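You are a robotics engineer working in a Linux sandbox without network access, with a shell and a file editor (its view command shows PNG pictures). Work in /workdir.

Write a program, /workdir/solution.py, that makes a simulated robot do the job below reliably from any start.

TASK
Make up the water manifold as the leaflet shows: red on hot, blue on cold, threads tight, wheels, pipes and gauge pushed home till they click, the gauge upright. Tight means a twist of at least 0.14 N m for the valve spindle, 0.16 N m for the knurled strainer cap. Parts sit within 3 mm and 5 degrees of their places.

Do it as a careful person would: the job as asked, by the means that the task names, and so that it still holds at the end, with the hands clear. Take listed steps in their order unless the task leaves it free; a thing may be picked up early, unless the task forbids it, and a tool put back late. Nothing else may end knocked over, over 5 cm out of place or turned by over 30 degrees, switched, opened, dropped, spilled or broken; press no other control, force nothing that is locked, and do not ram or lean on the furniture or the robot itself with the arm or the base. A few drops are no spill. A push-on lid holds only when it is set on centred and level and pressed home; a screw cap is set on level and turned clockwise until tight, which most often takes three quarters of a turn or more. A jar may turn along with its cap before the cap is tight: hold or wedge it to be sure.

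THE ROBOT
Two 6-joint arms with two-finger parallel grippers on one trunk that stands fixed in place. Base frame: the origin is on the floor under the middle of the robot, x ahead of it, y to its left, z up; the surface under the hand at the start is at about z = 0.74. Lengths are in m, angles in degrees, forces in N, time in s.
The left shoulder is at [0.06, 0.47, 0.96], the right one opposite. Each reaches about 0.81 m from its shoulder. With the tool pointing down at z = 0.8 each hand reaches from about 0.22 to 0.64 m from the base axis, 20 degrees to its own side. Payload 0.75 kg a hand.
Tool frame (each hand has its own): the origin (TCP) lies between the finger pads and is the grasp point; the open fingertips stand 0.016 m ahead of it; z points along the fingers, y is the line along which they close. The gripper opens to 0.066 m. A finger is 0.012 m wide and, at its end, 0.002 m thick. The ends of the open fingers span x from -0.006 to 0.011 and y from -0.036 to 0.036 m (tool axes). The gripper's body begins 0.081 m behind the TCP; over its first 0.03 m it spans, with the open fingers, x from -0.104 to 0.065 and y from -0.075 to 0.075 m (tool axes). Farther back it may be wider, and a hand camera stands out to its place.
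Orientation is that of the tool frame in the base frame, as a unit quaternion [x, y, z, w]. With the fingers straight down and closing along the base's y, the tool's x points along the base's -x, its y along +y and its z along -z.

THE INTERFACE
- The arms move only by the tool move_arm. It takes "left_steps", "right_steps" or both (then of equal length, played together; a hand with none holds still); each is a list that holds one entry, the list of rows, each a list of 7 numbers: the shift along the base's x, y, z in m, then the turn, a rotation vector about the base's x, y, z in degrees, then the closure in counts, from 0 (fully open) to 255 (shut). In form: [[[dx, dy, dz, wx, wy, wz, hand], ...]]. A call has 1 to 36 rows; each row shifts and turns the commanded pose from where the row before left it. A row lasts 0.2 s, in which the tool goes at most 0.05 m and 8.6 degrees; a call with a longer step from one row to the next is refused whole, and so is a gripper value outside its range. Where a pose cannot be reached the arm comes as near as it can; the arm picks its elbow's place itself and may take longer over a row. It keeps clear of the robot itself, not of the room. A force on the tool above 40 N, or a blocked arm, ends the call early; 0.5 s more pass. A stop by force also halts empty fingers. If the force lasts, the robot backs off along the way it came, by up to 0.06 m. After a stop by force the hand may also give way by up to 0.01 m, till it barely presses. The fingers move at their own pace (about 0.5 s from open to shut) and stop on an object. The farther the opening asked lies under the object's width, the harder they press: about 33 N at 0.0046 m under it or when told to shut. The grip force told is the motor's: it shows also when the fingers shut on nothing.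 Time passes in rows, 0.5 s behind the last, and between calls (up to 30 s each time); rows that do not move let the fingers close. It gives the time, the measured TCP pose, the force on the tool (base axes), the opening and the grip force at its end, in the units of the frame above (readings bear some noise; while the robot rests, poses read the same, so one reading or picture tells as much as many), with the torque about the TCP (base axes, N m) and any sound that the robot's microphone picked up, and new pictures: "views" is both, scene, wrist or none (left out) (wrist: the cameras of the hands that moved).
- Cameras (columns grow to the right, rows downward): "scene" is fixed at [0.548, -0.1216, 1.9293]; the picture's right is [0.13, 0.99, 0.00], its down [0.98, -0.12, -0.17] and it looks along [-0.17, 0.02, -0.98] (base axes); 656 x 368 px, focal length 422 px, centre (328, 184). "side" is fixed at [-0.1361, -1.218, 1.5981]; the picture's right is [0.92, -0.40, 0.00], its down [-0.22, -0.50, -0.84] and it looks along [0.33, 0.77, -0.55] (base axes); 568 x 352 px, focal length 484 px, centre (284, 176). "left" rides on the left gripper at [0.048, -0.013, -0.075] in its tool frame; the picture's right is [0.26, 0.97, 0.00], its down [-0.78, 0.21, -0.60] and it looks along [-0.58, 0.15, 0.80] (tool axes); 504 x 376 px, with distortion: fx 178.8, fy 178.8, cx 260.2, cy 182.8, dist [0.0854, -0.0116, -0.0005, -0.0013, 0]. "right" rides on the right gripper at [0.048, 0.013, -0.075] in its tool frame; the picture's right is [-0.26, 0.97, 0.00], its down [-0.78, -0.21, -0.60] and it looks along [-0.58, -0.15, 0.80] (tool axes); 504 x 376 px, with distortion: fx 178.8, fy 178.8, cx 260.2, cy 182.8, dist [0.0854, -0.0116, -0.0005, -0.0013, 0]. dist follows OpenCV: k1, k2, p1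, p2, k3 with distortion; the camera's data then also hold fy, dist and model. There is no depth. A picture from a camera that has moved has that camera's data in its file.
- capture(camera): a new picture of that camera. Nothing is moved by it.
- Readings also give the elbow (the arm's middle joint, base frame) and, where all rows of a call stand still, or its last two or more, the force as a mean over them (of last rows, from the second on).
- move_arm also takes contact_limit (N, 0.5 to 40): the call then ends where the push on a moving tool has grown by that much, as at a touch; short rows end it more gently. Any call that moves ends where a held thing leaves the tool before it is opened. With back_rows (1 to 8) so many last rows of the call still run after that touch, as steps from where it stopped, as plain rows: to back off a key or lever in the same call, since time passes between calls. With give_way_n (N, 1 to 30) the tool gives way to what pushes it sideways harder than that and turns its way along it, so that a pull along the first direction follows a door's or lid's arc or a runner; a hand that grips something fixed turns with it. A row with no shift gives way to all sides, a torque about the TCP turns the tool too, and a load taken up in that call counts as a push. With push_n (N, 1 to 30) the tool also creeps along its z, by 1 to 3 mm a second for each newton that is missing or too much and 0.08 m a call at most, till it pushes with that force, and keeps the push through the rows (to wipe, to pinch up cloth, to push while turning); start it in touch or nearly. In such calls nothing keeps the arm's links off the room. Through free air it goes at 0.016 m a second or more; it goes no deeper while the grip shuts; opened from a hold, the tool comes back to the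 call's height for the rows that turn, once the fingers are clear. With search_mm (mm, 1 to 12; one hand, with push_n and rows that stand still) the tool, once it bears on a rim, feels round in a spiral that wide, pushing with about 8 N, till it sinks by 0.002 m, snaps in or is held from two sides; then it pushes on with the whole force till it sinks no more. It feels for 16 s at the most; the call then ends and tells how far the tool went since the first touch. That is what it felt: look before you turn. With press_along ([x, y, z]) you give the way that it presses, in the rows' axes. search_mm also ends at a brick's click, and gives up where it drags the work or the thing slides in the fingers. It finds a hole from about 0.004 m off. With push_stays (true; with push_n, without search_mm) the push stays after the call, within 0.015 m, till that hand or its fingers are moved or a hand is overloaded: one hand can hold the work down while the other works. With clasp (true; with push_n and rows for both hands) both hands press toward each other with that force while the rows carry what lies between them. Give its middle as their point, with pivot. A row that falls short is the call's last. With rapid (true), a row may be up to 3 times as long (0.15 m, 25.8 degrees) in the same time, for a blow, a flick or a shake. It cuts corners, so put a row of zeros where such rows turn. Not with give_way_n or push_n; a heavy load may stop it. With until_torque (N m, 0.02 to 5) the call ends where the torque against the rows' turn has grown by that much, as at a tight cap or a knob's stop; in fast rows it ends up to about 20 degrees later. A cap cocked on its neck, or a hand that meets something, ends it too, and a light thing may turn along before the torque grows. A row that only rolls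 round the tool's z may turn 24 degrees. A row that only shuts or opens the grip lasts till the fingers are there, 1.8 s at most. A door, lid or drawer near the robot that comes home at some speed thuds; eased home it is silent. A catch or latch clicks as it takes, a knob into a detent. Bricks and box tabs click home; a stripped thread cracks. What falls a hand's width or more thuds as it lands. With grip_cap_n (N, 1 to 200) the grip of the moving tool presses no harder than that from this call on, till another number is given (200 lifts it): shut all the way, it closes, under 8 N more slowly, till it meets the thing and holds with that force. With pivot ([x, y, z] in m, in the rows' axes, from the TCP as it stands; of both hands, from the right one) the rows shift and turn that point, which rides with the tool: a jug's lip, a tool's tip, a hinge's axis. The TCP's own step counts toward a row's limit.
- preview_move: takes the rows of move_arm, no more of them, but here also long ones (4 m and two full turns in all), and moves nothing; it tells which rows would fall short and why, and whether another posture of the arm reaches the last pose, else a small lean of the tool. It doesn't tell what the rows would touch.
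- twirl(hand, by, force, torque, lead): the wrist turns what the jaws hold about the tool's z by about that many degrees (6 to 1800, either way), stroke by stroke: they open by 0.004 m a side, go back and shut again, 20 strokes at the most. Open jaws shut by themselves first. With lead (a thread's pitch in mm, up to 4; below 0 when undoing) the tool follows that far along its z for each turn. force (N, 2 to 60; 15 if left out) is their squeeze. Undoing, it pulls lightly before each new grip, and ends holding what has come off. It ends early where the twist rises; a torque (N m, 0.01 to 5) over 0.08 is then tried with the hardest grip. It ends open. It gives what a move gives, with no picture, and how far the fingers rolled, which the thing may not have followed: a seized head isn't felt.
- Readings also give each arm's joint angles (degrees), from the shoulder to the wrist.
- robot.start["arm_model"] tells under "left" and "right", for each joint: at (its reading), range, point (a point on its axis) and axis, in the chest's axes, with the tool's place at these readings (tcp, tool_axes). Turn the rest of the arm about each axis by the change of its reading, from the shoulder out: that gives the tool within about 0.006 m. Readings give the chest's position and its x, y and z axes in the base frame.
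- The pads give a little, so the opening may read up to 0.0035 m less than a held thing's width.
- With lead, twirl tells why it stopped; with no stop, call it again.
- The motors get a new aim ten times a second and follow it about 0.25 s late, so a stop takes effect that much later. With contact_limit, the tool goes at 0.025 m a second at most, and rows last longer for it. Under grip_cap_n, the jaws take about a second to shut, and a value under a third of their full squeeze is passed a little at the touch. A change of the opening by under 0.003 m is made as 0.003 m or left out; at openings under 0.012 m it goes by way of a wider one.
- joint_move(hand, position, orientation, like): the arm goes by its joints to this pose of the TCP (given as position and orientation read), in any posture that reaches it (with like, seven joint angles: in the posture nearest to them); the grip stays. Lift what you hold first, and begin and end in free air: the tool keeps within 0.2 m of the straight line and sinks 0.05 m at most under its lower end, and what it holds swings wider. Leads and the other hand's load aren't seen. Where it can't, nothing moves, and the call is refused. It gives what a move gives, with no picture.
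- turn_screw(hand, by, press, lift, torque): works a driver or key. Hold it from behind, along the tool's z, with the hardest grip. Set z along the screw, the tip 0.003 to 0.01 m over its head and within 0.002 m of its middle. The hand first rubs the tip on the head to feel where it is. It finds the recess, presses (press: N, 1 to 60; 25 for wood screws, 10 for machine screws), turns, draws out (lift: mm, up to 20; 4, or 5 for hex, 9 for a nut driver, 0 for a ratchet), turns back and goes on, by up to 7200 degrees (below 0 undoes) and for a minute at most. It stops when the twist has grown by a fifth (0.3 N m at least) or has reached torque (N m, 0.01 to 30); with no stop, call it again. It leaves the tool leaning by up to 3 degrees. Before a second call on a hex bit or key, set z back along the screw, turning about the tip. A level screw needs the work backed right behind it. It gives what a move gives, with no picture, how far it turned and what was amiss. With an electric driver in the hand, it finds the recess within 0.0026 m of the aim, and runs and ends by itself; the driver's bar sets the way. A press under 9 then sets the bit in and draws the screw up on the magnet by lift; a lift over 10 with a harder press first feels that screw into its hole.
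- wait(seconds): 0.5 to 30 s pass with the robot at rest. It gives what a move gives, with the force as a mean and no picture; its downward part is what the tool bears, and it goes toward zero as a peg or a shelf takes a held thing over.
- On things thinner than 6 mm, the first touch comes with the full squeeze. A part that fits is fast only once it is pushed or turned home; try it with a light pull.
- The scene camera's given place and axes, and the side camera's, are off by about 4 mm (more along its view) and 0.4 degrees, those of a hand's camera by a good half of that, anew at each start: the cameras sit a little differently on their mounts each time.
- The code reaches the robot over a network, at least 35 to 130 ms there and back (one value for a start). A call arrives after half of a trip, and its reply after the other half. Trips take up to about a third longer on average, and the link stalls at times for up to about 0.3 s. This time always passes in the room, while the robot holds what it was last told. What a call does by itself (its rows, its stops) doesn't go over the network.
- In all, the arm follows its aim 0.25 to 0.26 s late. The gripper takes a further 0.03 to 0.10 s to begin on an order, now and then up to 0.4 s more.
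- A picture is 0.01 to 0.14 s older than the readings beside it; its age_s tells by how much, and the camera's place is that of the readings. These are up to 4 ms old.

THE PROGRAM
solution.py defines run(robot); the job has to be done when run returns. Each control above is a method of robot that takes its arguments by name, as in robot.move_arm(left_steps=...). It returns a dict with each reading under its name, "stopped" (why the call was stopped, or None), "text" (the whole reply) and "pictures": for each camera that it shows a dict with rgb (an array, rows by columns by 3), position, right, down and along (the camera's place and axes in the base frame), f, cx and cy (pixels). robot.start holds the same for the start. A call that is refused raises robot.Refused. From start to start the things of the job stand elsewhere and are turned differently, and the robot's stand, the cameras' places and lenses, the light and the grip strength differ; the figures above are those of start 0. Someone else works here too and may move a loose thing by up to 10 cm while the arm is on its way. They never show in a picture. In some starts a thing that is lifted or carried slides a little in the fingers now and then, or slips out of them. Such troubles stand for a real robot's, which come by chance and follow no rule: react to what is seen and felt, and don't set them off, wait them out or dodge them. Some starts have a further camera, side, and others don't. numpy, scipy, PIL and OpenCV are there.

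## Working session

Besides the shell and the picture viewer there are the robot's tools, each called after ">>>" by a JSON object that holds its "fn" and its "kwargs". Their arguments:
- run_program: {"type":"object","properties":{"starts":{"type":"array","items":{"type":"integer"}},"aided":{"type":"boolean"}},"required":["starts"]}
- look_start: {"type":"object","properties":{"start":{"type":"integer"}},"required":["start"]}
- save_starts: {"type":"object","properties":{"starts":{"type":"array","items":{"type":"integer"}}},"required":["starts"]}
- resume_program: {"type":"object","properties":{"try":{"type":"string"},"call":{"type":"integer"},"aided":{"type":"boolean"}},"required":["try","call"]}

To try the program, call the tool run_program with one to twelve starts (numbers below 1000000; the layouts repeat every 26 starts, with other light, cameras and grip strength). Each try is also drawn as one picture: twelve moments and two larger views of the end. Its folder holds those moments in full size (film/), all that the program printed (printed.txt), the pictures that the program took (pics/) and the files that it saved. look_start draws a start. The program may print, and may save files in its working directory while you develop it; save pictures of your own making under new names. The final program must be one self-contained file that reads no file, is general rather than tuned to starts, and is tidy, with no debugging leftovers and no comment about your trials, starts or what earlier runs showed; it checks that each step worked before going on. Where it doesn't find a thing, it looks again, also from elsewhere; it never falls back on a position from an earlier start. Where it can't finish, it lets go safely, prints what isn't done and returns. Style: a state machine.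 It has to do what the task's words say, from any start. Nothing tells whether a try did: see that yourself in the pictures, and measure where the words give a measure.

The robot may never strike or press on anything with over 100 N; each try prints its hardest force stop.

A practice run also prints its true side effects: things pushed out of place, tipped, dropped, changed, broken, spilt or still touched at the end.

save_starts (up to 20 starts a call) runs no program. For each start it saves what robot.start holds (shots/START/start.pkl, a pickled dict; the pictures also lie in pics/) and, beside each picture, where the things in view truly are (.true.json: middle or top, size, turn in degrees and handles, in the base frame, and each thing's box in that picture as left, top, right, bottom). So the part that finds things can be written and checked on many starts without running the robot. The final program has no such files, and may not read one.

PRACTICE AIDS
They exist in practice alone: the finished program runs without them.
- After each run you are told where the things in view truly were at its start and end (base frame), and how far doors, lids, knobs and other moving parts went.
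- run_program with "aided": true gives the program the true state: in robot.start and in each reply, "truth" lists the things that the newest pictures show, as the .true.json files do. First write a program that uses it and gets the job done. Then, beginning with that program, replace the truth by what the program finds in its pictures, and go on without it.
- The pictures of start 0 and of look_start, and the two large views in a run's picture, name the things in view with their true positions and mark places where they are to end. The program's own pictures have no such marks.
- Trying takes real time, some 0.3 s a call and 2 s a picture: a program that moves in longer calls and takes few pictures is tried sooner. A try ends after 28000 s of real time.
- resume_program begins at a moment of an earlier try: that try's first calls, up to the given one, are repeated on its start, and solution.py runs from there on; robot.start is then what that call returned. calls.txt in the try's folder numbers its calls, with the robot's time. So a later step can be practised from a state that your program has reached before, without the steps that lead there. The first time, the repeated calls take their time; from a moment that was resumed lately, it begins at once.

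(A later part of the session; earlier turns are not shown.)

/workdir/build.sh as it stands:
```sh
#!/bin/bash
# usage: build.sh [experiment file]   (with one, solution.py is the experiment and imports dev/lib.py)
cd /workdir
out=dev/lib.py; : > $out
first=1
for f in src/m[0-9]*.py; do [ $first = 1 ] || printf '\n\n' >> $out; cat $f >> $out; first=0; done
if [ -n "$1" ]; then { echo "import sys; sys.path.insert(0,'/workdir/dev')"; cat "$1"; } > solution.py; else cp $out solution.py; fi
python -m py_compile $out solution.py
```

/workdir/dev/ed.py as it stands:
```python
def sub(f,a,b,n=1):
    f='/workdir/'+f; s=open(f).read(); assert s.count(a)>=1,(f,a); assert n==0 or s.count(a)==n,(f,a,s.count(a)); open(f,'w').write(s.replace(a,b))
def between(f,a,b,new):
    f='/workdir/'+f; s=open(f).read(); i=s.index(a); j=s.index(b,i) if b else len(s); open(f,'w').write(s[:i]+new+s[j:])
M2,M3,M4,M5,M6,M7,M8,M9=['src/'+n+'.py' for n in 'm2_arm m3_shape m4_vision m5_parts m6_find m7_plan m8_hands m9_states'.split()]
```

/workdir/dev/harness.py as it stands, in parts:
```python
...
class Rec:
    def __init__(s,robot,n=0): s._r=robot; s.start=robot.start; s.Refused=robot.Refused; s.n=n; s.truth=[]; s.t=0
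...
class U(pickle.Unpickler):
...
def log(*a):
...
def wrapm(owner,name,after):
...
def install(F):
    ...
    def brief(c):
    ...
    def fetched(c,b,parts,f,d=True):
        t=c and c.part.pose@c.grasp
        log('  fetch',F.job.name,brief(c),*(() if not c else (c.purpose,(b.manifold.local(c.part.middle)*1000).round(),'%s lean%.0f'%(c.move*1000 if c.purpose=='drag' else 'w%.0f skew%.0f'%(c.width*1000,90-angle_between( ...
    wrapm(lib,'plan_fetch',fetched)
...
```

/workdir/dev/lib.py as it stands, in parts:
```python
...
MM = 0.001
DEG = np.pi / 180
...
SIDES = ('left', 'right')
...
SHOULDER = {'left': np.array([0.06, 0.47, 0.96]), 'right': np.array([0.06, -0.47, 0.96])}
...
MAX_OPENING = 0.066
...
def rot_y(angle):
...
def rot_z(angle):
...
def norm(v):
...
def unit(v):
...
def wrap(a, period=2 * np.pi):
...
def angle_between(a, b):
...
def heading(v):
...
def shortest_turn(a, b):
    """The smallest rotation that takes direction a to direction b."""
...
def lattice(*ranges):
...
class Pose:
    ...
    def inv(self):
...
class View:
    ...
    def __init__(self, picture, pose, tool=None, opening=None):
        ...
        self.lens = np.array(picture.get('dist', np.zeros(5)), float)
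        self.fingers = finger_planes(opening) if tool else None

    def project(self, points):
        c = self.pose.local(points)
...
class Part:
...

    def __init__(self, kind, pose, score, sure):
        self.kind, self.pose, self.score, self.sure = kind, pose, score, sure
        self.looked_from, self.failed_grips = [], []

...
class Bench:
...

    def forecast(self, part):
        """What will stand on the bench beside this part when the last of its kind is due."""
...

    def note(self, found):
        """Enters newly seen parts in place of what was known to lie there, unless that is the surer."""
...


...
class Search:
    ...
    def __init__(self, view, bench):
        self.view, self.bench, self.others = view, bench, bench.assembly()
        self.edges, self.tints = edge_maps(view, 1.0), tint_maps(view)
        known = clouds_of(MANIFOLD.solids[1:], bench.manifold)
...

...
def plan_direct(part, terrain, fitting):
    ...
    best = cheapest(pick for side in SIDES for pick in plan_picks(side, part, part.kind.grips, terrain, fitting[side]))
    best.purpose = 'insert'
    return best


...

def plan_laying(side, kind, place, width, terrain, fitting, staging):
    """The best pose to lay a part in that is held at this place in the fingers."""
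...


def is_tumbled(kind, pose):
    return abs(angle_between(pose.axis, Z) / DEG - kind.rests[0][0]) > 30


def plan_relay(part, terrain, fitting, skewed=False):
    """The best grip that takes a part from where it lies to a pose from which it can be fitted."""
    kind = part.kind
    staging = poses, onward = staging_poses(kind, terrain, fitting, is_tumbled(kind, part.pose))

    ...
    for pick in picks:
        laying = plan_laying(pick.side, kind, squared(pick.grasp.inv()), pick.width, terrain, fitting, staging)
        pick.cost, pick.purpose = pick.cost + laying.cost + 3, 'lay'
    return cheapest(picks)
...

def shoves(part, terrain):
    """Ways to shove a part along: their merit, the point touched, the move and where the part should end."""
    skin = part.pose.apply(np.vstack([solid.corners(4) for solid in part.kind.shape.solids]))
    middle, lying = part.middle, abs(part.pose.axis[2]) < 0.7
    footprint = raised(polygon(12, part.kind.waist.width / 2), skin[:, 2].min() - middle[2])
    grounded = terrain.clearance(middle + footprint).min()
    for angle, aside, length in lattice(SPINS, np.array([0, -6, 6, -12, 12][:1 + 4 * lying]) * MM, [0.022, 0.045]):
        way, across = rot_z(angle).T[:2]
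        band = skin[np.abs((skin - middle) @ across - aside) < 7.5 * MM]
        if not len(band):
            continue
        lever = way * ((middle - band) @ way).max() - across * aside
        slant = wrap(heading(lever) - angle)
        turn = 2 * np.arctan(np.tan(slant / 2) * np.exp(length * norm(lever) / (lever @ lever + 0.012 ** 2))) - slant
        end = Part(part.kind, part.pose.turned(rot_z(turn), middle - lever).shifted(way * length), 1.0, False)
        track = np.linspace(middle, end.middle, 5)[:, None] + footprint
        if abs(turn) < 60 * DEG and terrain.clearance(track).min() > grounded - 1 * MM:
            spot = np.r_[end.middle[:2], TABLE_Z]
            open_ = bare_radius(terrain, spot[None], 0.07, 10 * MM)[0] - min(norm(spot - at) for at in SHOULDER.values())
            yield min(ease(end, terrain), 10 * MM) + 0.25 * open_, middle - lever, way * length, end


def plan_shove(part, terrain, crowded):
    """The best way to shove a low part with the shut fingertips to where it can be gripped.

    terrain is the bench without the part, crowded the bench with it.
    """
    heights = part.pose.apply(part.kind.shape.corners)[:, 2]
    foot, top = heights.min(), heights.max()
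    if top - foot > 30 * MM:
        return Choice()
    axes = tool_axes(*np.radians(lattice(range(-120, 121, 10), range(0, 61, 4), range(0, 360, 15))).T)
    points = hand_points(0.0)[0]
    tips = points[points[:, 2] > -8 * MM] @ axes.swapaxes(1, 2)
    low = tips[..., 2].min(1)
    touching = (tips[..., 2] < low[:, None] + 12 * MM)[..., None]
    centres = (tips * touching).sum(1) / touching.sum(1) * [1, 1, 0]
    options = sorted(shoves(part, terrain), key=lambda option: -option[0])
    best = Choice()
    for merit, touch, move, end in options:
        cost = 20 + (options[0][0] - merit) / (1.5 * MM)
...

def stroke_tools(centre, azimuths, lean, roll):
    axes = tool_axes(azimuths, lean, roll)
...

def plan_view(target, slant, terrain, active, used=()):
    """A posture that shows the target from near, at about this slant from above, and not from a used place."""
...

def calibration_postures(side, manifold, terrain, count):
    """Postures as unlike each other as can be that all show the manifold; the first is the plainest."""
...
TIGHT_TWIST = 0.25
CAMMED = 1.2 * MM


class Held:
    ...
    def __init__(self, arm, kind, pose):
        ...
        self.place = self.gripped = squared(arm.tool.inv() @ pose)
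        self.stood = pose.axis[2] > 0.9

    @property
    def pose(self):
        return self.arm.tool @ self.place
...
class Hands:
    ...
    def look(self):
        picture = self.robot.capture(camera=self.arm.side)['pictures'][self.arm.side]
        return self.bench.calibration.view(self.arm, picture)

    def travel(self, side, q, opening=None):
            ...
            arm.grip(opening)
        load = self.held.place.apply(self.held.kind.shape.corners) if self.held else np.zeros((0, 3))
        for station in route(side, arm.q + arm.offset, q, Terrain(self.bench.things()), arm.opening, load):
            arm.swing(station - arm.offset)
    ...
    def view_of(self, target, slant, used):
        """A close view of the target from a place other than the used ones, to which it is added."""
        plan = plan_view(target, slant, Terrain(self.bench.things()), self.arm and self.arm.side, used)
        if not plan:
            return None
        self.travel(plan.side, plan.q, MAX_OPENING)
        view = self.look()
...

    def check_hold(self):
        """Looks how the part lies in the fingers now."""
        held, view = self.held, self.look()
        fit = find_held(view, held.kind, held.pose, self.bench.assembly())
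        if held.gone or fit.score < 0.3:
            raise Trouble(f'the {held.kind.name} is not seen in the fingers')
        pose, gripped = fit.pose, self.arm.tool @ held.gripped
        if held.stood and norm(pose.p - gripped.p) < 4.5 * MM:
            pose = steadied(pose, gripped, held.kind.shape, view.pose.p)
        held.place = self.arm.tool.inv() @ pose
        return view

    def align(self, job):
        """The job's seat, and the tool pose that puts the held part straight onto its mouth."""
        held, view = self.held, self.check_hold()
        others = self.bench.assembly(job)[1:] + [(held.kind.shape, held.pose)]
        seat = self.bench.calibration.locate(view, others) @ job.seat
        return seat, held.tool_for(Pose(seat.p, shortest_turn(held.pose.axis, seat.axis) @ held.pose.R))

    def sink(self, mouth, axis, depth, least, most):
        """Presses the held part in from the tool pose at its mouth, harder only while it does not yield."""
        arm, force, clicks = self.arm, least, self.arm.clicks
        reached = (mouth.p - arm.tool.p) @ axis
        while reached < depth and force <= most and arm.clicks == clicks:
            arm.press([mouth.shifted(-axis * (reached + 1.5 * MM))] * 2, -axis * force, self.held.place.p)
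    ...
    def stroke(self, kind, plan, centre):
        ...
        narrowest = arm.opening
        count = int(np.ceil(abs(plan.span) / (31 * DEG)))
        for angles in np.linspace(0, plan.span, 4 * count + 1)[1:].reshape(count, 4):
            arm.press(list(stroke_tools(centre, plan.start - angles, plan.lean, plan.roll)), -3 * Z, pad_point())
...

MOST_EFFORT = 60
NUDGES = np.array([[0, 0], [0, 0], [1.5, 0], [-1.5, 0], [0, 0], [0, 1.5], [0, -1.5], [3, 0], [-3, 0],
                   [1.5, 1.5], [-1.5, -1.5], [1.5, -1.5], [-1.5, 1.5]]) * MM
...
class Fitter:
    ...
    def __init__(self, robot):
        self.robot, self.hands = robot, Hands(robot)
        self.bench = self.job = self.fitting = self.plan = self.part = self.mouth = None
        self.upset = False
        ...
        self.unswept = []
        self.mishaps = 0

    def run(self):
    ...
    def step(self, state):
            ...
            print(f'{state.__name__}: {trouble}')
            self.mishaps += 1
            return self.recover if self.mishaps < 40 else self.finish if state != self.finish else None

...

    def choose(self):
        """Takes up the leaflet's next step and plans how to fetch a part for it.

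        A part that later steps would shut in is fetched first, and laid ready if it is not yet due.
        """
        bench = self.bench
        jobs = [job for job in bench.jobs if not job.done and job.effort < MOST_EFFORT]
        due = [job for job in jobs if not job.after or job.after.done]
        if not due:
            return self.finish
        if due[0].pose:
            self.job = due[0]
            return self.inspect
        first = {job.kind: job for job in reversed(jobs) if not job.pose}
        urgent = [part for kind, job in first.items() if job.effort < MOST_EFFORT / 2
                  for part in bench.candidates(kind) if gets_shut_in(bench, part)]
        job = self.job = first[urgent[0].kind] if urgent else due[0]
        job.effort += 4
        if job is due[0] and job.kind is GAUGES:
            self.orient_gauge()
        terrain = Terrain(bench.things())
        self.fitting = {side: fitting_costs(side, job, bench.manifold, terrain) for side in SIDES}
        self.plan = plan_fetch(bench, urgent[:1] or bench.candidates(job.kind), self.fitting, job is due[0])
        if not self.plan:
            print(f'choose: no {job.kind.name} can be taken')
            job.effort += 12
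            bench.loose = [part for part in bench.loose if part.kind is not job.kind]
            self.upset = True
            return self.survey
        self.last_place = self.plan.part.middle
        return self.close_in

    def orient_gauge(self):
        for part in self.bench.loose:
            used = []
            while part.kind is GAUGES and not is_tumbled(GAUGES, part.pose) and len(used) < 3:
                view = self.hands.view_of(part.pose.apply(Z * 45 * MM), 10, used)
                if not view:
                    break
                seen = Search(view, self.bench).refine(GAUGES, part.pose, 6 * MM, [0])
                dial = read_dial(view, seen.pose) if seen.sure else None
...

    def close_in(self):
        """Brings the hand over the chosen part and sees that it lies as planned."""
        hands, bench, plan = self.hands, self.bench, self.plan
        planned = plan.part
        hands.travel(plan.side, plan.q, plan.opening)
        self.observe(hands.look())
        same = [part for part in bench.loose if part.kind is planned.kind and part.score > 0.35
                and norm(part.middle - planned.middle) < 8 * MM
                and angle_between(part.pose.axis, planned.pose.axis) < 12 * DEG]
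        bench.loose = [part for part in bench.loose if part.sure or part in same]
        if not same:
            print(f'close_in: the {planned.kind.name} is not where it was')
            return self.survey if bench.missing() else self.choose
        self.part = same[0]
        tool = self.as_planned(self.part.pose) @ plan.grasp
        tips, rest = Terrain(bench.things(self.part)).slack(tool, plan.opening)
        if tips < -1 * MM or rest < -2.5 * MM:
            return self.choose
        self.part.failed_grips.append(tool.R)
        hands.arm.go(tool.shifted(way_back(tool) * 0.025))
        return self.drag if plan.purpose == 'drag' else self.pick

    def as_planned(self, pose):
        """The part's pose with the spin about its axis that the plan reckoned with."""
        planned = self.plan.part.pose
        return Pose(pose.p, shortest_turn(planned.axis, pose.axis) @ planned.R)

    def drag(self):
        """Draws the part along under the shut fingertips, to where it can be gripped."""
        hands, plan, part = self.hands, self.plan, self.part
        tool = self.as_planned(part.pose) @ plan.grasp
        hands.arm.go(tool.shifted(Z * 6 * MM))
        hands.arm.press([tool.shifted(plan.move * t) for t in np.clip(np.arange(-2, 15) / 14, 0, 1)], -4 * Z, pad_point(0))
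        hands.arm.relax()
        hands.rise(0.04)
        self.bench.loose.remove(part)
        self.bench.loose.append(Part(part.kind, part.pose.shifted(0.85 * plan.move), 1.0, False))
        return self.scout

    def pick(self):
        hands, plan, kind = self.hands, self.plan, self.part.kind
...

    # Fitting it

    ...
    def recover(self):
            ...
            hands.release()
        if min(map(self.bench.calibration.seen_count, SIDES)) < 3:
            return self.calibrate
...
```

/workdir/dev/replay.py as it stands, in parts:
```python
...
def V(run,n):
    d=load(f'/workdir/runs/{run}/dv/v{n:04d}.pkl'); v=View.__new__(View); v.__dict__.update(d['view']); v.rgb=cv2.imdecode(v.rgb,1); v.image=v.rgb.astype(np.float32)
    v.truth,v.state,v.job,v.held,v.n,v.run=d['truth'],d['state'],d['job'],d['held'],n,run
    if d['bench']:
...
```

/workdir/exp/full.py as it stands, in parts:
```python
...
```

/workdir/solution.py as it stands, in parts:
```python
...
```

```bash
cd /workdir; export OMP_NUM_THREADS=1; python - <<'EOF'
import sys; sys.path.insert(0,'dev')
from ed import *
# ---- planning
between(M7,'def shoves(','def stroke_tools(','''def shoves(part, terrain):
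    """Ways to shove a low part along, the best first: the point touched, the move and where the part should end."""
    skin = part.pose.apply(np.vstack([solid.corners(4) for solid in part.kind.shape.solids]))
    middle, foot, lying = part.middle, skin[:, 2].min(), abs(part.pose.axis[2]) < 0.7
    if skin[:, 2].max() - foot > 42 * MM:
        return []
    footprint = raised(polygon(12, part.kind.waist.width / 2), foot - middle[2])
    grounded, options = terrain.clearance(middle + footprint).min(), []
    for angle, aside, length in lattice(SPINS, np.array([0, -6, 6, -12, 12][:1 + 4 * lying]) * MM, [0.022, 0.045]):
        way, across = rot_z(angle).T[:2]
        band = skin[np.abs((skin - middle) @ across - aside) < 7.5 * MM]
        lever = way * ((middle - band) @ way).max(initial=0) - across * aside
        slant = wrap(heading(lever) - angle)
        turn = 2 * np.arctan(np.tan(slant / 2) * np.exp(length * norm(lever) / (lever @ lever + 0.012 ** 2))) - slant
        end = Part(part.kind, part.pose.turned(rot_z(turn), middle - lever).shifted(way * length), 1.0, False)
        track = np.linspace(middle, end.middle, 5)[:, None] + footprint
        if len(band) and abs(turn) < 60 * DEG and terrain.clearance(track).min() > grounded - 1 * MM:
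            spot = np.r_[end.middle[:2], TABLE_Z]
            away = min(norm(spot - shoulder) for shoulder in SHOULDER.values())
            merit = min(ease(end, terrain), 10 * MM) + 0.3 * (bare_radius(terrain, spot[None], 0.07, 0.01)[0] - away)
            options.append(Choice(-merit / MM, touch=np.r_[(middle - lever)[:2], foot], move=way * length, end=end))
    return sorted(options, key=lambda option: option.cost)


def plan_shove(side, place, options, terrain, crowded):
    """The best of these shoves for a pipe that is held as a stick, at this place in the fingers.

    terrain is the bench without the part to be shoved, crowded the bench with it.
    """
    azimuth, lean, spin = np.radians(lattice(range(0, 360, 30), range(0, 31, 10), range(0, 360, 15))).T
    axes = rot_z(azimuth) @ rot_y(lean) @ rot_z(spin - azimuth)
    body, best = np.vstack([solid.corners(6) for solid in PIPE.solids]) + Z * 3 * MM, Choice()
    for option in options:
        head_start = option.cost - options[0].cost
        if head_start > best.cost:
            break
        way = unit(option.move)
        start = Pose(option.touch + Z * 14 * MM - way * 16 * MM, axes) @ Pose(-Z * 6 * MM)
        move = option.move + way * 8 * MM
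        sticks = stack([start.shifted(shift) for shift in (Z * 0.035, 0, move / 2, move)], 1)
        room = np.minimum(crowded.clearance(sticks[:, :2].apply(body)), terrain.clearance(sticks[:, 2:].apply(body)))
        room = room.min((1, 2))
        k = np.flatnonzero(room > 1.9 * MM)
        cost, q = sweep_cost(side, sticks[k] @ place.inv(), crowded, 20 * MM)
        cost += head_start + 10 * np.exp(-room[k] / (3 * MM)) + (lean[k] / (20 * DEG)) ** 2
        best = cheapest([best] + [Choice(cost[i], side, q[i], start=start[k[i]], move=move, end=option.end)
                                  for i in np.argsort(cost)[:1]])
    return best


def stick_costs(bench, part):
    """For each arm and each grip on a pipe: the cost of shoving the part with it."""
    terrain, crowded = Terrain(bench.things(part)), Terrain(bench.things())
    grasps, options = PIPES['red'].grips.grasps, shoves(part, terrain)
    lean = angle_between(grasps.axis, -Z) / DEG
    return {side: np.where(lean < 68, (lean - 55) / 5, np.inf)
            + plan_shove(side, grasps[lean.argmin()].inv(), options, terrain, crowded).cost for side in SIDES}


def plan_fetch(bench, parts, fitting, direct=True):
    """Which of the parts to take and how: straight to its use if that is easy, else first to a better place."""
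    places = [(part, Terrain(bench.things(part))) for part in parts]
    choices = [plan_direct(part, terrain, fitting) for part, terrain in places if direct and not must_be_righted(part)]
    for skewed, limit in ((False, 9), (True, 20)):
        if cheapest(choices).cost > limit:
            choices += [plan_relay(part, terrain, Terrain(bench.forecast(part.kind, part)), fitting, skewed)
                        for part, terrain in places]
    return cheapest(choices)


def must_be_righted(part):
    """A gauge is stood up before it is fitted, so that its dial can be read."""
    return part.kind is GAUGES and is_tumbled(GAUGES, part.pose)


def pick_cost(part, things):
    terrain = Terrain(things)
    return cheapest(pick for grips in free_grips(part, False) for side in SIDES
                    for pick in plan_picks(side, part, grips, terrain)).cost


def gets_shut_in(bench, part):
    """Whether the parts that are fitted before this one will stand in the way of taking it."""
    x, y, _ = bench.manifold.local(part.middle) / MM
    if x < (-190 if part.kind.shape is PIPE else -90) or not -460 < y < 120:
        return False
    later = pick_cost(part, bench.forecast(part.kind, part))
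    return later > 12 or later > pick_cost(part, bench.things(part)) + 4


''')
between(M7,'def plan_laying(','def is_tumbled(','''def plan_laying(side, kind, place, width, terrain, fitting, staging, tip=0):
    """The best pose to lay a part in that is held at this place in the fingers.

    With tip, the part is let go that many degrees off its rest, to fall the rest of the way.
    """
    poses, onward = staging
    tools = poses @ place.turned(rot_y(tip * DEG), pad_point()).inv()
    lowest = (tools @ place).apply(kind.shape.corners)[..., 2].min(1)
    tools = tools.shifted(Z * (TABLE_Z + (1.5 + abs(tip) / 15) * MM - lowest)[:, None])
    cost, q = sweep_cost(side, approach(tools), terrain, widened(width, 12 * MM))
    cost += slant_cost(tools) + (tip / 8) ** 2
    order = [k for k in np.argsort(cost + onward)[:5] if np.isfinite(cost[k])]
    return cheapest(Choice(cost[k] + min(40, plan_direct(Part(kind, poses[k], 1, True), terrain, fitting).cost), side,
                           q[k], pose=poses[k], let_go=(tools[k] @ place).shifted(-Z * 1.5 * MM)) for k in order)


''')
sub(M7,'def plan_relay(part, terrain, fitting, skewed=False):\n    """The best grip that takes a part from where it lies to a pose from which it can be fitted."""',
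 'def plan_relay(part, terrain, later, fitting, skewed):\n    """The best grip that takes a part from where it lies to a pose from which it can be fitted later."""')
sub(M7,"staging_poses(kind, terrain, fitting, is_tumbled(kind, part.pose))","staging_poses(kind, later, fitting, is_tumbled(kind, part.pose))")
sub(M7,"pick.width, terrain, fitting, staging)","pick.width, later, fitting, staging)")
sub(M7,"best.purpose = 'insert'","best.direct = True")
sub(M7,"pick.cost, pick.purpose = pick.cost + laying.cost + 3, 'lay'","pick.cost, pick.direct = pick.cost + laying.cost + 3, False")
between(M7,'def plan_view(','def calibration_postures(','''def plan_view(target, slant, terrain, handicaps, used, load):
    """A posture that shows the target from near, at about this slant from above, and not from a used place.

    handicaps: for each arm that may serve, what it costs to use it. load: points of what the hand carries.
    """
    tries = lattice(np.radians(range(0, 360, 15)), np.radians([5, 20, 35, 50, 62]), np.radians([0, 90, 180, 270]),
                    [0.15, 0.18, 0.22])
    tools = aimed(target, tool_axes(*tries.T[:3]), tries[:, 3])
    eyes = tools.apply(HAND_CAMERA[None])[:, 0]
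    sight = target + unit(eyes - target)[:, None] * np.arange(0.03, 0.14, 0.005)[:, None]
    taste = ((angle_between(eyes - target, Z) / DEG - slant) / 15) ** 2 + 25 * tries[:, 3]
    taste += 6 * np.exp(-np.maximum(terrain.clearance(sight).min(1), -10 * MM) / (8 * MM))
    taste[terrain.clearance(tools.apply(load)).min(1, initial=1) < 20 * MM] = np.inf
    for eye in used:
        taste += 8 * np.exp(-(np.linalg.norm(eyes - eye, axis=1) / 0.08) ** 2)
    choices = []
    for side, handicap in handicaps.items():
        cost, q = reach_cost(side, tools[:, None])
        near = np.argsort(cost + taste)[:200]
        cost = (cost + taste)[near] + room_cost(terrain, tools[near, None].shifted(-Z * 0.015), MAX_OPENING)
        choices.append(Choice(cost.min() + handicap, side, q[near[cost.argmin()]]))
    return cheapest(choices)


''')
between(M5,'    def forecast(self, part):','    def note(','''    def forecast(self, kind, without=None):
        """What will stand on the bench when the last part of this kind is due."""
        last = max(i for i, job in enumerate(self.jobs) if job.kind is kind)
        fitted = [(job.kind.shape, self.manifold @ job.at(job.kind.home)) for job in self.jobs[:last]]
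        return self.things(without) + fitted

''')
# ---- vision: what the hand carries
sub(M4,"        self.fingers = finger_planes(opening) if tool else None\n","        self.fingers = finger_planes(opening) if tool else None\n        self.carried = []\n")
sub(M6,"view, bench, bench.assembly()\n","view, bench, bench.assembly() + view.carried\n")
# ---- hands
sub(M8,"        self.stood = pose.axis[2] > 0.9\n","        self.stood = pose.axis[2] > 0.9\n        self.seen = False\n        self.troubles = 0\n")
sub(M8,"""        return self.bench.calibration.view(self.arm, picture)
""","""        view = self.bench.calibration.view(self.arm, picture)
        view.carried = [(self.held.kind.shape, self.held.pose)] if self.held else []
        return view

    @property
    def load(self):
        return self.held.place.apply(self.held.kind.shape.corners) if self.held else np.zeros((0, 3))
""")
sub(M8,"""        load = self.held.place.apply(self.held.kind.shape.corners) if self.held else np.zeros((0, 3))
        for station in route(side, arm.q + arm.offset, q, Terrain(self.bench.things()), arm.opening, load):""",
"""        for station in route(side, arm.q + arm.offset, q, Terrain(self.bench.things()), arm.opening, self.load):""")
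sub(M8,"""        plan = plan_view(target, slant, Terrain(self.bench.things()), self.arm and self.arm.side, used)
        if not plan:
            return None
        self.travel(plan.side, plan.q, MAX_OPENING)""","""        handicaps = {side: 1.5 * (arm is not self.arm) for side, arm in self.arms.items()
                     if arm is self.arm or not self.held}
        plan = plan_view(target, slant, Terrain(self.bench.things()), handicaps, used, self.load)
        if not plan:
            return None
        self.travel(plan.side, plan.q, None if self.held else MAX_OPENING)""")
between(M8,'    def check_hold(self):','    def sink(','''    def check_hold(self):
        """Looks how the part lies in the fingers now. Where they hide it, it is taken to lie as before."""
        held, view = self.held, self.look()
        if held.gone:
            raise Trouble(f'the {held.kind.name} has slipped out of the fingers')
        fit = find_held(view, held.kind, held.pose, self.bench.assembly())
        held.seen = fit.score > 0.3
        if held.seen:
            pose, gripped = fit.pose, self.arm.tool @ held.gripped
            if held.stood and norm(pose.p - gripped.p) < 4.5 * MM:
                pose = steadied(pose, gripped, held.kind.shape, view.pose.p)
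            held.place = self.arm.tool.inv() @ pose
        return view

    def align(self, job):
        """The job's seat, and the tool pose that puts the held part straight onto its mouth."""
        held, view = self.held, self.check_hold()
        if not held.seen:
            raise Trouble(f'the {held.kind.name} is not seen in the fingers')
        others = self.bench.assembly(job)[1:] + [(held.kind.shape, held.pose)]
        seat = self.bench.calibration.locate(view, others) @ job.seat
        return seat, held.tool_for(Pose(seat.p, shortest_turn(held.pose.axis, seat.axis) @ held.pose.R))

''')
sub(M8,"""        count = int(np.ceil(abs(plan.span) / (31 * DEG)))
""","""        cornered = kind is SPINDLES and narrowest > FLATS + 0.5 * MM
        count = int(np.ceil(abs(plan.span) / ((16 if cornered else 31) * DEG)))
""")
sub(M8,"CAMMED = 1.2 * MM\n","FLATS, CAMMED = 23.9 * MM, 1.2 * MM\n")
# ---- states
between(M9,'    def choose(self):','    def orient_gauge(','''    def choose(self):
        """Takes up the leaflet's next step and plans how to fetch a part for it.

        A part that later steps would shut in is fetched first, and laid ready if it is not yet due.
        """
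        bench = self.bench
        jobs = [job for job in bench.jobs if not job.done and job.effort < MOST_EFFORT]
        job = self.job = next((job for job in jobs if not job.after or job.after.done), None)
        if not job:
            return self.finish
        if job.pose:
            return self.inspect
        for kind, first in {later.kind: later for later in reversed(jobs) if not later.pose}.items():
            for part in bench.candidates(kind):
                if self.rescues[kind] < MOST_RESCUES and gets_shut_in(bench, part):
                    self.rescues[kind] += 1
                    if self.plan_for(first, [part]):
                        return self.close_in
        job.effort += 1
        if self.plan_for(job, bench.candidates(job.kind)):
            return self.close_in
        print(f'choose: no {job.kind.name} can be taken')
        job.effort += 3
        bench.loose = [part for part in bench.loose if part.kind is not job.kind]
        self.upset = True
        return self.survey

    def plan_for(self, job, parts):
        """Plans to fetch one of the parts for the job or, where all lie awkwardly, a pipe to shove one with."""
        bench, due = self.bench, job is self.job
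        if due and job.kind is GAUGES:
            self.orient_gauge()
        self.fitting, self.awkward = self.fitting_costs(job), None
        self.plan = plan_fetch(bench, parts, self.fitting, due)
        for part in parts:
            if self.plan.cost > AWKWARD + 6 and self.shoves < MOST_SHOVES and pick_cost(part, bench.things(part)) > AWKWARD:
                pipes = [pipe for kind in PIPES.values() for pipe in bench.candidates(kind) if pipe is not part]
                costs = stick_costs(bench, part)
                plan = plan_fetch(bench, pipes, costs) if min(map(np.min, costs.values())) < 40 else None
                if plan:
                    self.plan, self.fitting, self.awkward = plan, costs, part
                    break
        return self.plan

    def fitting_costs(self, job):
        terrain = Terrain(self.bench.things())
        return {side: fitting_costs(side, job, self.bench.manifold, terrain) for side in SIDES}

''')
between(M9,'    def close_in(self):','    # Fitting it','''    def close_in(self):
        """Brings the hand over the chosen part and sees that it lies as planned."""
        hands, bench, plan = self.hands, self.bench, self.plan
        planned, self.last_place = plan.part, plan.part.middle
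        hands.travel(plan.side, plan.q, plan.opening)
        self.observe(hands.look())
        self.part = bench.lying_near(planned, 8 * MM)
        if self.part and angle_between(self.part.pose.axis, planned.pose.axis) > 12 * DEG:
            self.part = None
        bench.loose = [part for part in bench.loose if part.sure or part is self.part]
        if not self.part:
            print(f'close_in: the {planned.kind.name} is not where it was')
            return self.survey if bench.missing() else self.choose
        tool = self.as_planned(self.part.pose) @ plan.grasp
        if (Terrain(bench.things(self.part)).slack(tool, plan.opening) < LEAST_SLACK - 1.6 * MM).any():
            return self.choose
        self.part.failed_grips.append(tool.R)
        hands.arm.go(tool.shifted(way_back(tool) * 0.025))
        return self.pick

    def as_planned(self, pose):
        """The part's pose with the spin about its axis that the plan reckoned with."""
        planned = self.plan.part.pose
        return Pose(pose.p, shortest_turn(planned.axis, pose.axis) @ planned.R)

    def pick(self):
        hands, plan, part = self.hands, self.plan, self.part
        near = Search(hands.look(), self.bench).refine(part.kind, part.pose, 3 * MM, [0])
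        seen = near.pose if near.score > 0.3 else part.pose
        pose = self.as_planned(seen)
        self.bench.loose.remove(part)
        self.bench.loose.append(Part(part.kind, seen, part.score, False, part.failed_grips))
        hands.seize(part.kind, seen if len(part.kind.spins) > 1 else pose, pose @ plan.grasp, plan.width)
        hands.rise(0.04)
        hands.check_hold()
        self.bench.loose.pop()
        if not plan.direct or not hands.held.seen:
            return self.lay
        return self.shove if self.awkward else self.insert

    def shove(self):
        """Shoves the part that lies awkwardly along the bench, with the held pipe as a stick, till it lies well."""
        hands, bench, held = self.hands, self.bench, self.hands.held
        part = self.awkward = bench.lying_near(self.awkward, 0.06)
        plan = None
        if part and self.shoves < MOST_SHOVES and pick_cost(part, bench.things(part)) > AWKWARD - 3:
            terrain = Terrain(bench.things(part))
            plan = plan_shove(held.arm.side, held.place, shoves(part, terrain), terrain, Terrain(bench.things()))
        self.shoves += 1
        if not plan:
            self.fitting = self.fitting_costs(next(job for job in bench.jobs if job.kind is held.kind and not job.pose))
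            return self.lay
        hands.travel(plan.side, plan.q)
        near = Search(hands.check_hold(), bench).refine(part.kind, part.pose, 4 * MM, [0])
        tool = held.tool_for(plan.start.shifted((near.middle - part.middle) * (near.score > 0.4)))
        held.arm.go(tool.shifted(Z * 0.015))
        held.arm.arrive(tool, Z, 2 * MM)
        bench.loose.remove(part)
        bench.loose.append(plan.end)
        way = [plan.move * t for t in np.linspace(0, 1, 13)[1:]] + [0.9 * plan.move + Z * h for h in (0, 0.015, 0.035)]
        held.arm.follow([tool.shifted(shift) for shift in way], gain=0)
        self.awkward, used = plan.end, []
        while len(used) < 3 and plan.end in bench.loose:
            view = hands.view_of(plan.end.middle, 15, used)
            if not view:
                break
            self.observe(view)
        return self.shove

    def lay(self):
        """Sets the held part down where it can be taken with a better grip."""
        hands, bench, held = self.hands, self.bench, self.hands.held
        kind, terrain = held.kind, Terrain(bench.forecast(held.kind))
        staging, plan = staging_poses(kind, terrain, self.fitting, held.tumbled), Choice()
        for tip in (0, 8, -8, 20, -20, 40, -40, 70, -70):
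            if plan.cost > (tip / 8) ** 2 + 20:
                plan = cheapest([plan, plan_laying(held.arm.side, kind, held.place, held.width, terrain, self.fitting,
                                                   staging, tip)])
        if not plan:
            raise Trouble(f'there is no place to lay the {kind.name}')
        hands.travel(plan.side, plan.q)
        hands.check_hold()
        tool = held.tool_for(plan.let_go)
        held.arm.go(tool.shifted(way_back(tool) * 0.015))
        held.arm.arrive(tool.shifted(Z * 2 * MM), Z, 2 * MM)
        held.arm.press([tool] * 2, -1.5 * Z, pad_point())
        bench.loose.append(Part(kind, plan.pose, 1.0, False))
        hands.release()
        self.last_place = plan.pose.p
        return self.scout

''')
sub(M8,"        self.stood = pose.axis[2] > 0.9\n","        self.stood, self.tumbled = pose.axis[2] > 0.9, is_tumbled(kind, pose)\n")
sub(M5,"    def __init__(self, kind, pose, score, sure):","    def __init__(self, kind, pose, score, sure, failed_grips=()):")
sub(M5,"self.looked_from, self.failed_grips = [], []","self.looked_from, self.failed_grips = [], list(failed_grips)")
sub(M5,"    def forecast(self,",'''    def lying_near(self, part, within):
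        """The well-seen loose part of this one's kind that lies nearest to it, if there is one."""
        parts = [other for other in self.loose if other.kind is part.kind and other.score > 0.35
                 and norm(other.middle - part.middle) < within]
        return min(parts, key=lambda other: norm(other.middle - part.middle), default=None)

    def forecast(self,''')
sub(M9,"MOST_EFFORT = 60\n","MOST_EFFORT, MOST_RESCUES, MOST_SHOVES = 20, 10, 30\nAWKWARD = 9\n")
sub(M9,"self.plan = self.part = self.mouth = None","self.plan = self.part = self.awkward = self.mouth = None")
sub(M9,"        self.mishaps = 0\n","        self.mishaps = self.shoves = 0\n        self.rescues = Counter()\n")
sub(M9,"        job.effort += 4\n        used, pose","        job.effort += 2\n        used, pose")
between(M9,'        if job:\n            job.effort += 4\n        if held','        if min(map(','''        if held and not held.gone and not job.pose and held.troubles < 4:
            held.troubles += 1
            seat = self.bench.manifold @ job.seat
            inside = seat.local(held.pose.p)
            if norm(inside[:2]) < 8 * MM and inside[2] < 10 * MM:
                hands.arm.go(hands.arm.tool.shifted(seat.axis * (15 * MM - inside[2])), step=0.005)
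            else:
                hands.rise(0.02)
            return self.insert if self.failed == self.insert and held.troubles == 1 else self.lay
        if hands.arm:
            self.last_place, self.upset = hands.arm.tool.p, True
            hands.release()
''')
sub(M9,"            self.mishaps += 1\n","            self.failed, self.mishaps = state, self.mishaps + 1\n")
sub(M9,"self.awkward = self.mouth = None","self.awkward = self.mouth = self.failed = None")
sub('dev/harness.py',"""        log('  fetch',F.job.name,brief(c),*(() if not c else (c.purpose,(b.manifold.local(c.part.middle)*1000).round(),'%s lean%.0f'%(c.move*1000 if c.purpose=='drag' else 'w%.0f skew%.0f'%(c.width*1000,90-angle_between(c.grasp.R[:,1],Z)/DEG),angle_between(t.axis,-Z)/DEG))))""",
"""        log('  fetch',parts[0].kind.name if parts else 'nothing',brief(c),*(() if not c else ('direct' if c.direct else 'lay',(b.manifold.local(c.part.middle)*1000).round(),'tilt%.0f w%.0f skew%.0f lean%.0f'%(angle_between(c.part.pose.axis,Z)/DEG,c.width*1000,90-angle_between(c.grasp.R[:,1],Z)/DEG,angle_between(t.axis,-Z)/DEG))))
    wrapm(lib,'plan_shove',lambda c,*a:c and log('  fetch','shove',brief(c),(c.move[:2]*1000).round(),'to',(F.bench.manifold.local(c.end.middle)*1000).round()))
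    wrapm(lib,'plan_laying',lambda c,*a:c and F.statename=='lay' and log('  fetch','laying',brief(c),'tip',a[7:],'tilt%.0f'%(angle_between(c.pose.axis,Z)/DEG)))""")
sub('dev/replay.py',"    v.truth,v.state","    v.__dict__.setdefault('carried',[]); v.truth,v.state")
EOF
./build.sh exp/full.py; cd dev; cat > tcase3.py <<'EOF'
from tcase import *
import sys
rng=np.random.default_rng(0)
for run,n in [CASES[int(i)] for i in sys.argv[1:]]:
    F=S(run,n,'choose'); B=F.bench
    for p in list(B.loose):
        l=B.manifold.local(p.middle)*1000
        if l[0]>20 and -400<l[1]<0:
            t0=time.time(); costs=stick_costs(B,p); pipes=[q for q in B.loose if q.kind.shape is PIPE]
            f=plan_fetch(B,pipes,costs); side=min(SIDES,key=lambda s:costs[s].min())
            print(run,n,p.kind.name,l,'yaw %.0f'%(heading(p.pose.axis)/DEG),'pick %.1f'%pick_cost(p,B.things(p)),[round(c.min(),1) for c in costs.values()],f and (f.side,f.cost,f.direct),'%.0fs'%(time.time()-t0))
            place=PIPES['red'].grips.grasps[0].inv()
            for it in range(6):
                t0=time.time(); T=Terrain(B.things(p)); c=plan_shove(side,place,shoves(p,T),T,Terrain(B.things()))
                if not c: print('    none %.0fs'%(time.time()-t0)); break
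                t=c.start@place.inv(); p.pose=c.end.pose.turned(rot_z(rng.normal()*.2),c.end.middle).shifted(rng.normal(size=3)*[.003,.003,0]); pc=pick_cost(p,B.things(p))
                print('    %.0fs'%(time.time()-t0),c.side,'cost %.1f'%c.cost,'move',c.move*1000,'lean %.0f/%.0f'%(angle_between(t.axis,-Z)/DEG,angle_between(c.start.axis,Z)/DEG),'->',B.manifold.local(p.middle)*1000,'yaw %.0f'%(heading(p.pose.axis)/DEG),'ease %.1f pick %.1f'%(ease(p,T)*1000,pc),flush=True)
                if pc<6: break
EOF
(timeout 550 python tcase3.py 1 2 4 > /tmp/o1 2>&1 &) ; timeout 550 python tcase3.py 6 8 9 10; sleep 5; cat /tmp/o1
```

```text
029_start21 89 spindle [ 41.57 -63.96  14.4 ] yaw -71 pick inf [np.float64(4.4), np.float64(16.1)] ('left', 10.258614582585071, False) 13s
    5s left cost 4.4 move [13.72 51.19  0.  ] lean 55/0 -> [ 35.26 -27.96  14.4 ] yaw -15 ease 7.5 pick 7.5
    5s left cost 2.5 move [ 0. 53.  0.] lean 55/0 -> [35.83 20.96 14.39] yaw -22 ease 8.3 pick 6.0
    6s left cost 2.1 move [ 0. 53.  0.] lean 55/0 -> [31.58 64.05 14.39] yaw -30 ease 15.4 pick 3.3
029_start21 89 spindle [  40.12 -221.63   12.14] yaw -7 pick inf [np.float64(2.3), np.float64(1.4)] ('left', 7.324115027055807, False) 5s
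    3s right cost 1.4 move [ -0. -53.   0.] lean 55/0 -> [  39.97 -270.38   12.15] yaw -33 ease -6.0 pick inf
    4s right cost 7.4 move [ 13.72 -51.19   0.  ] lean 45/10 -> [  51.12 -312.49   12.14] yaw -40 ease 3.7 pick 9.7
    6s right cost 1.8 move [ -0. -53.   0.] lean 53/10 -> [  55.71 -359.44   12.14] yaw -41 ease 16.0 pick 4.3
029_start24 84 red wheel [  64.81 -159.76   11.11] yaw 138 pick inf [np.float64(6.9), np.float64(1.0)] ('left', 9.236299095249516, True) 3s
    0s right cost 1.0 move [ 13.72 -51.19   0.  ] lean 55/0 -> [  76.61 -205.49   11.08] yaw 148 ease -3.5 pick inf
    1s right cost 1.3 move [ 13.72 -51.19   0.  ] lean 58/10 -> [  88.79 -252.02   11.05] yaw 143 ease 3.0 pick 22.5
    1s right cost 1.9 move [-13.72 -51.19   0.  ] lean 47/10 -> [  78.65 -294.81   11.05] yaw 141 ease 3.0 pick 5.3
029_start25 94 spindle [  72.42 -282.55   12.31] yaw 28 pick inf [np.float64(inf), np.float64(1.3)] ('left', 6.933392188058999, False) 15s
    2s right cost 1.2 move [ -0. -53.   0.] lean 53/10 -> [  71.82 -325.2    12.31] yaw 21 ease -1.0 pick 18.0
    3s right cost 1.5 move [ -0. -30.   0.] lean 55/0 -> [  72.61 -331.2    12.31] yaw -41 ease 1.7 pick 9.8
    2s right cost 1.3 move [-13.72 -51.19   0.  ] lean 55/0 -> [  59.82 -370.23   12.33] yaw -38 ease 8.5 pick 5.5
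029_start16 107 red wheel [  69.91 -123.83   10.97] yaw 130 pick inf [np.float64(1.3), np.float64(4.2)] ('left', 7.206295227157949, False) 2s
    0s left cost 1.0 move [13.72 51.19  0.  ] lean 55/0 -> [ 86.09 -79.5   10.99] yaw 150 ease 4.5 pick 6.3
    1s left cost 1.3 move [-7.76 28.98  0.  ] lean 45/10 -> [ 82.59 -62.07  11.  ] yaw 150 ease 8.5 pick 4.2
029_start15 85 red wheel [102.09 -83.61  11.71] yaw 104 pick inf [np.float64(4.1), np.float64(5.4)] ('left', 9.638100363379078, False) 3s
    1s left cost 4.2 move [-13.72  51.19   0.  ] lean 62/10 -> [ 89.51 -38.37  11.72] yaw 105 ease 0.7 pick 14.6
    1s left cost 1.3 move [-13.72  51.19   0.  ] lean 53/10 -> [78.38  8.88 11.74] yaw 99 ease 9.0 pick 3.9
029_start10 102 spindle [  35.47 -206.75   14.32] yaw 89 pick inf [np.float64(inf), np.float64(12.5)] ('left', 20.674660488473066, False) 26s
    4s right cost 12.5 move [ -0. -53.   0.] lean 55/0 -> [  45.72 -242.09   14.31] yaw 129 ease -7.5 pick inf
    4s right cost 2.1 move [ -0. -53.   0.] lean 55/0 -> [  58.33 -276.72   14.29] yaw 160 ease 1.7 pick 12.1
    2s right cost 1.1 move [ 13.72 -51.19   0.  ] lean 55/0 -> [  68.37 -319.11   14.28] yaw 154 ease 6.5 pick 6.6
    7s right cost 1.2 move [ 25.98 -15.     0.  ] lean 55/0 -> [  86.11 -336.29   14.26] yaw 137 ease 14.2 pick 4.8
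029_start18 107 spindle [  66.33 -268.76   11.92] yaw -66 pick inf [np.float64(inf), np.float64(1.8)] ('left', 11.606048692073463, False) 14s
    2s right cost 1.8 move [ 13.72 -51.19   0.  ] lean 55/0 -> [  78.26 -314.45   11.9 ] yaw -56 ease 1.5 pick 14.0
    4s right cost 1.2 move [ 26.5 -45.9   0. ] lean 56/10 -> [  83.14 -354.04   11.89] yaw -107 ease 11.7 pick 3.8
```

```bash
cd /workdir; ls; wc -l src/*.py; cat build.sh; ls exp dev
```

```text
__pycache__
build.sh
dev
exp
pics
runs
shots
solution.py
src
start0
v
    10 src/m0_head.py
   170 src/m1_kin.py
   165 src/m2_arm.py
   187 src/m3_shape.py
   306 src/m4_vision.py
   178 src/m5_parts.py
   218 src/m6_find.py
   455 src/m7_plan.py
   181 src/m8_hands.py
   414 src/m9_states.py
  2284 total
#!/bin/bash
# usage: build.sh [experiment file]   (with one, solution.py is the experiment and imports dev/lib.py)
cd /workdir
out=dev/lib.py; : > $out
first=1
for f in src/m[0-9]*.py; do [ $first = 1 ] || printf '\n\n' >> $out; cat $f >> $out; first=0; done
if [ -n "$1" ]; then { echo "import sys; sys.path.insert(0,'/workdir/dev')"; cat "$1"; } > solution.py; else cp $out solution.py; fi
python -m py_compile $out solution.py
dev:
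G1.pkl
G2.pkl
G3.pkl
__pycache__
ba.py
ba2.py
ba3.py
d1.txt
dims.py
dims2.py
dv.py
ed.py
edge.py
fr.py
fr2.py
fr3.py
fr4.py
fr5.py
fr6.py
grip.py
hand.pkl
harness.py
kc.py
kin.py
lab.py
lg.py
lib.py
mani.py
plot.py
rec.pkl
recs.py
replay.py
st_cal0.pkl
st_cap.pkl
st_captight.pkl
st_chov.pkl
st_gauge.pkl
st_ghov.pkl
st_hov0.pkl
st_in0.pkl
st_mesh.pkl
st_phov.pkl
st_pipe.pkl
st_wheel.pkl
st_whov.pkl
sv.py
sv2.py
sv3.py
sv4.py
t.py
t1.py
t2.py
t3.py
t4.py
t5.py
t6.py
t7.py
tbias.py
tbias2.py
tcase.py
tcase2.py
tcase3.py
tcase4.py
tcase5.py
tdet.py
thand.py
thand2.py
thard.py
thard2.py
thard3.py
tpick.py
tplan.py
truthy.py
twrist.py
twrist2.py
util.py
views.pkl
views2.pkl
views3.pkl

exp:
common.py
e1.py
e10.py
e11.py
e12.py
e13.py
e2.py
e3.py
e4.py
e5.py
e6.py
e7.py
e8.py
e9.py
full.py
rec.py
```

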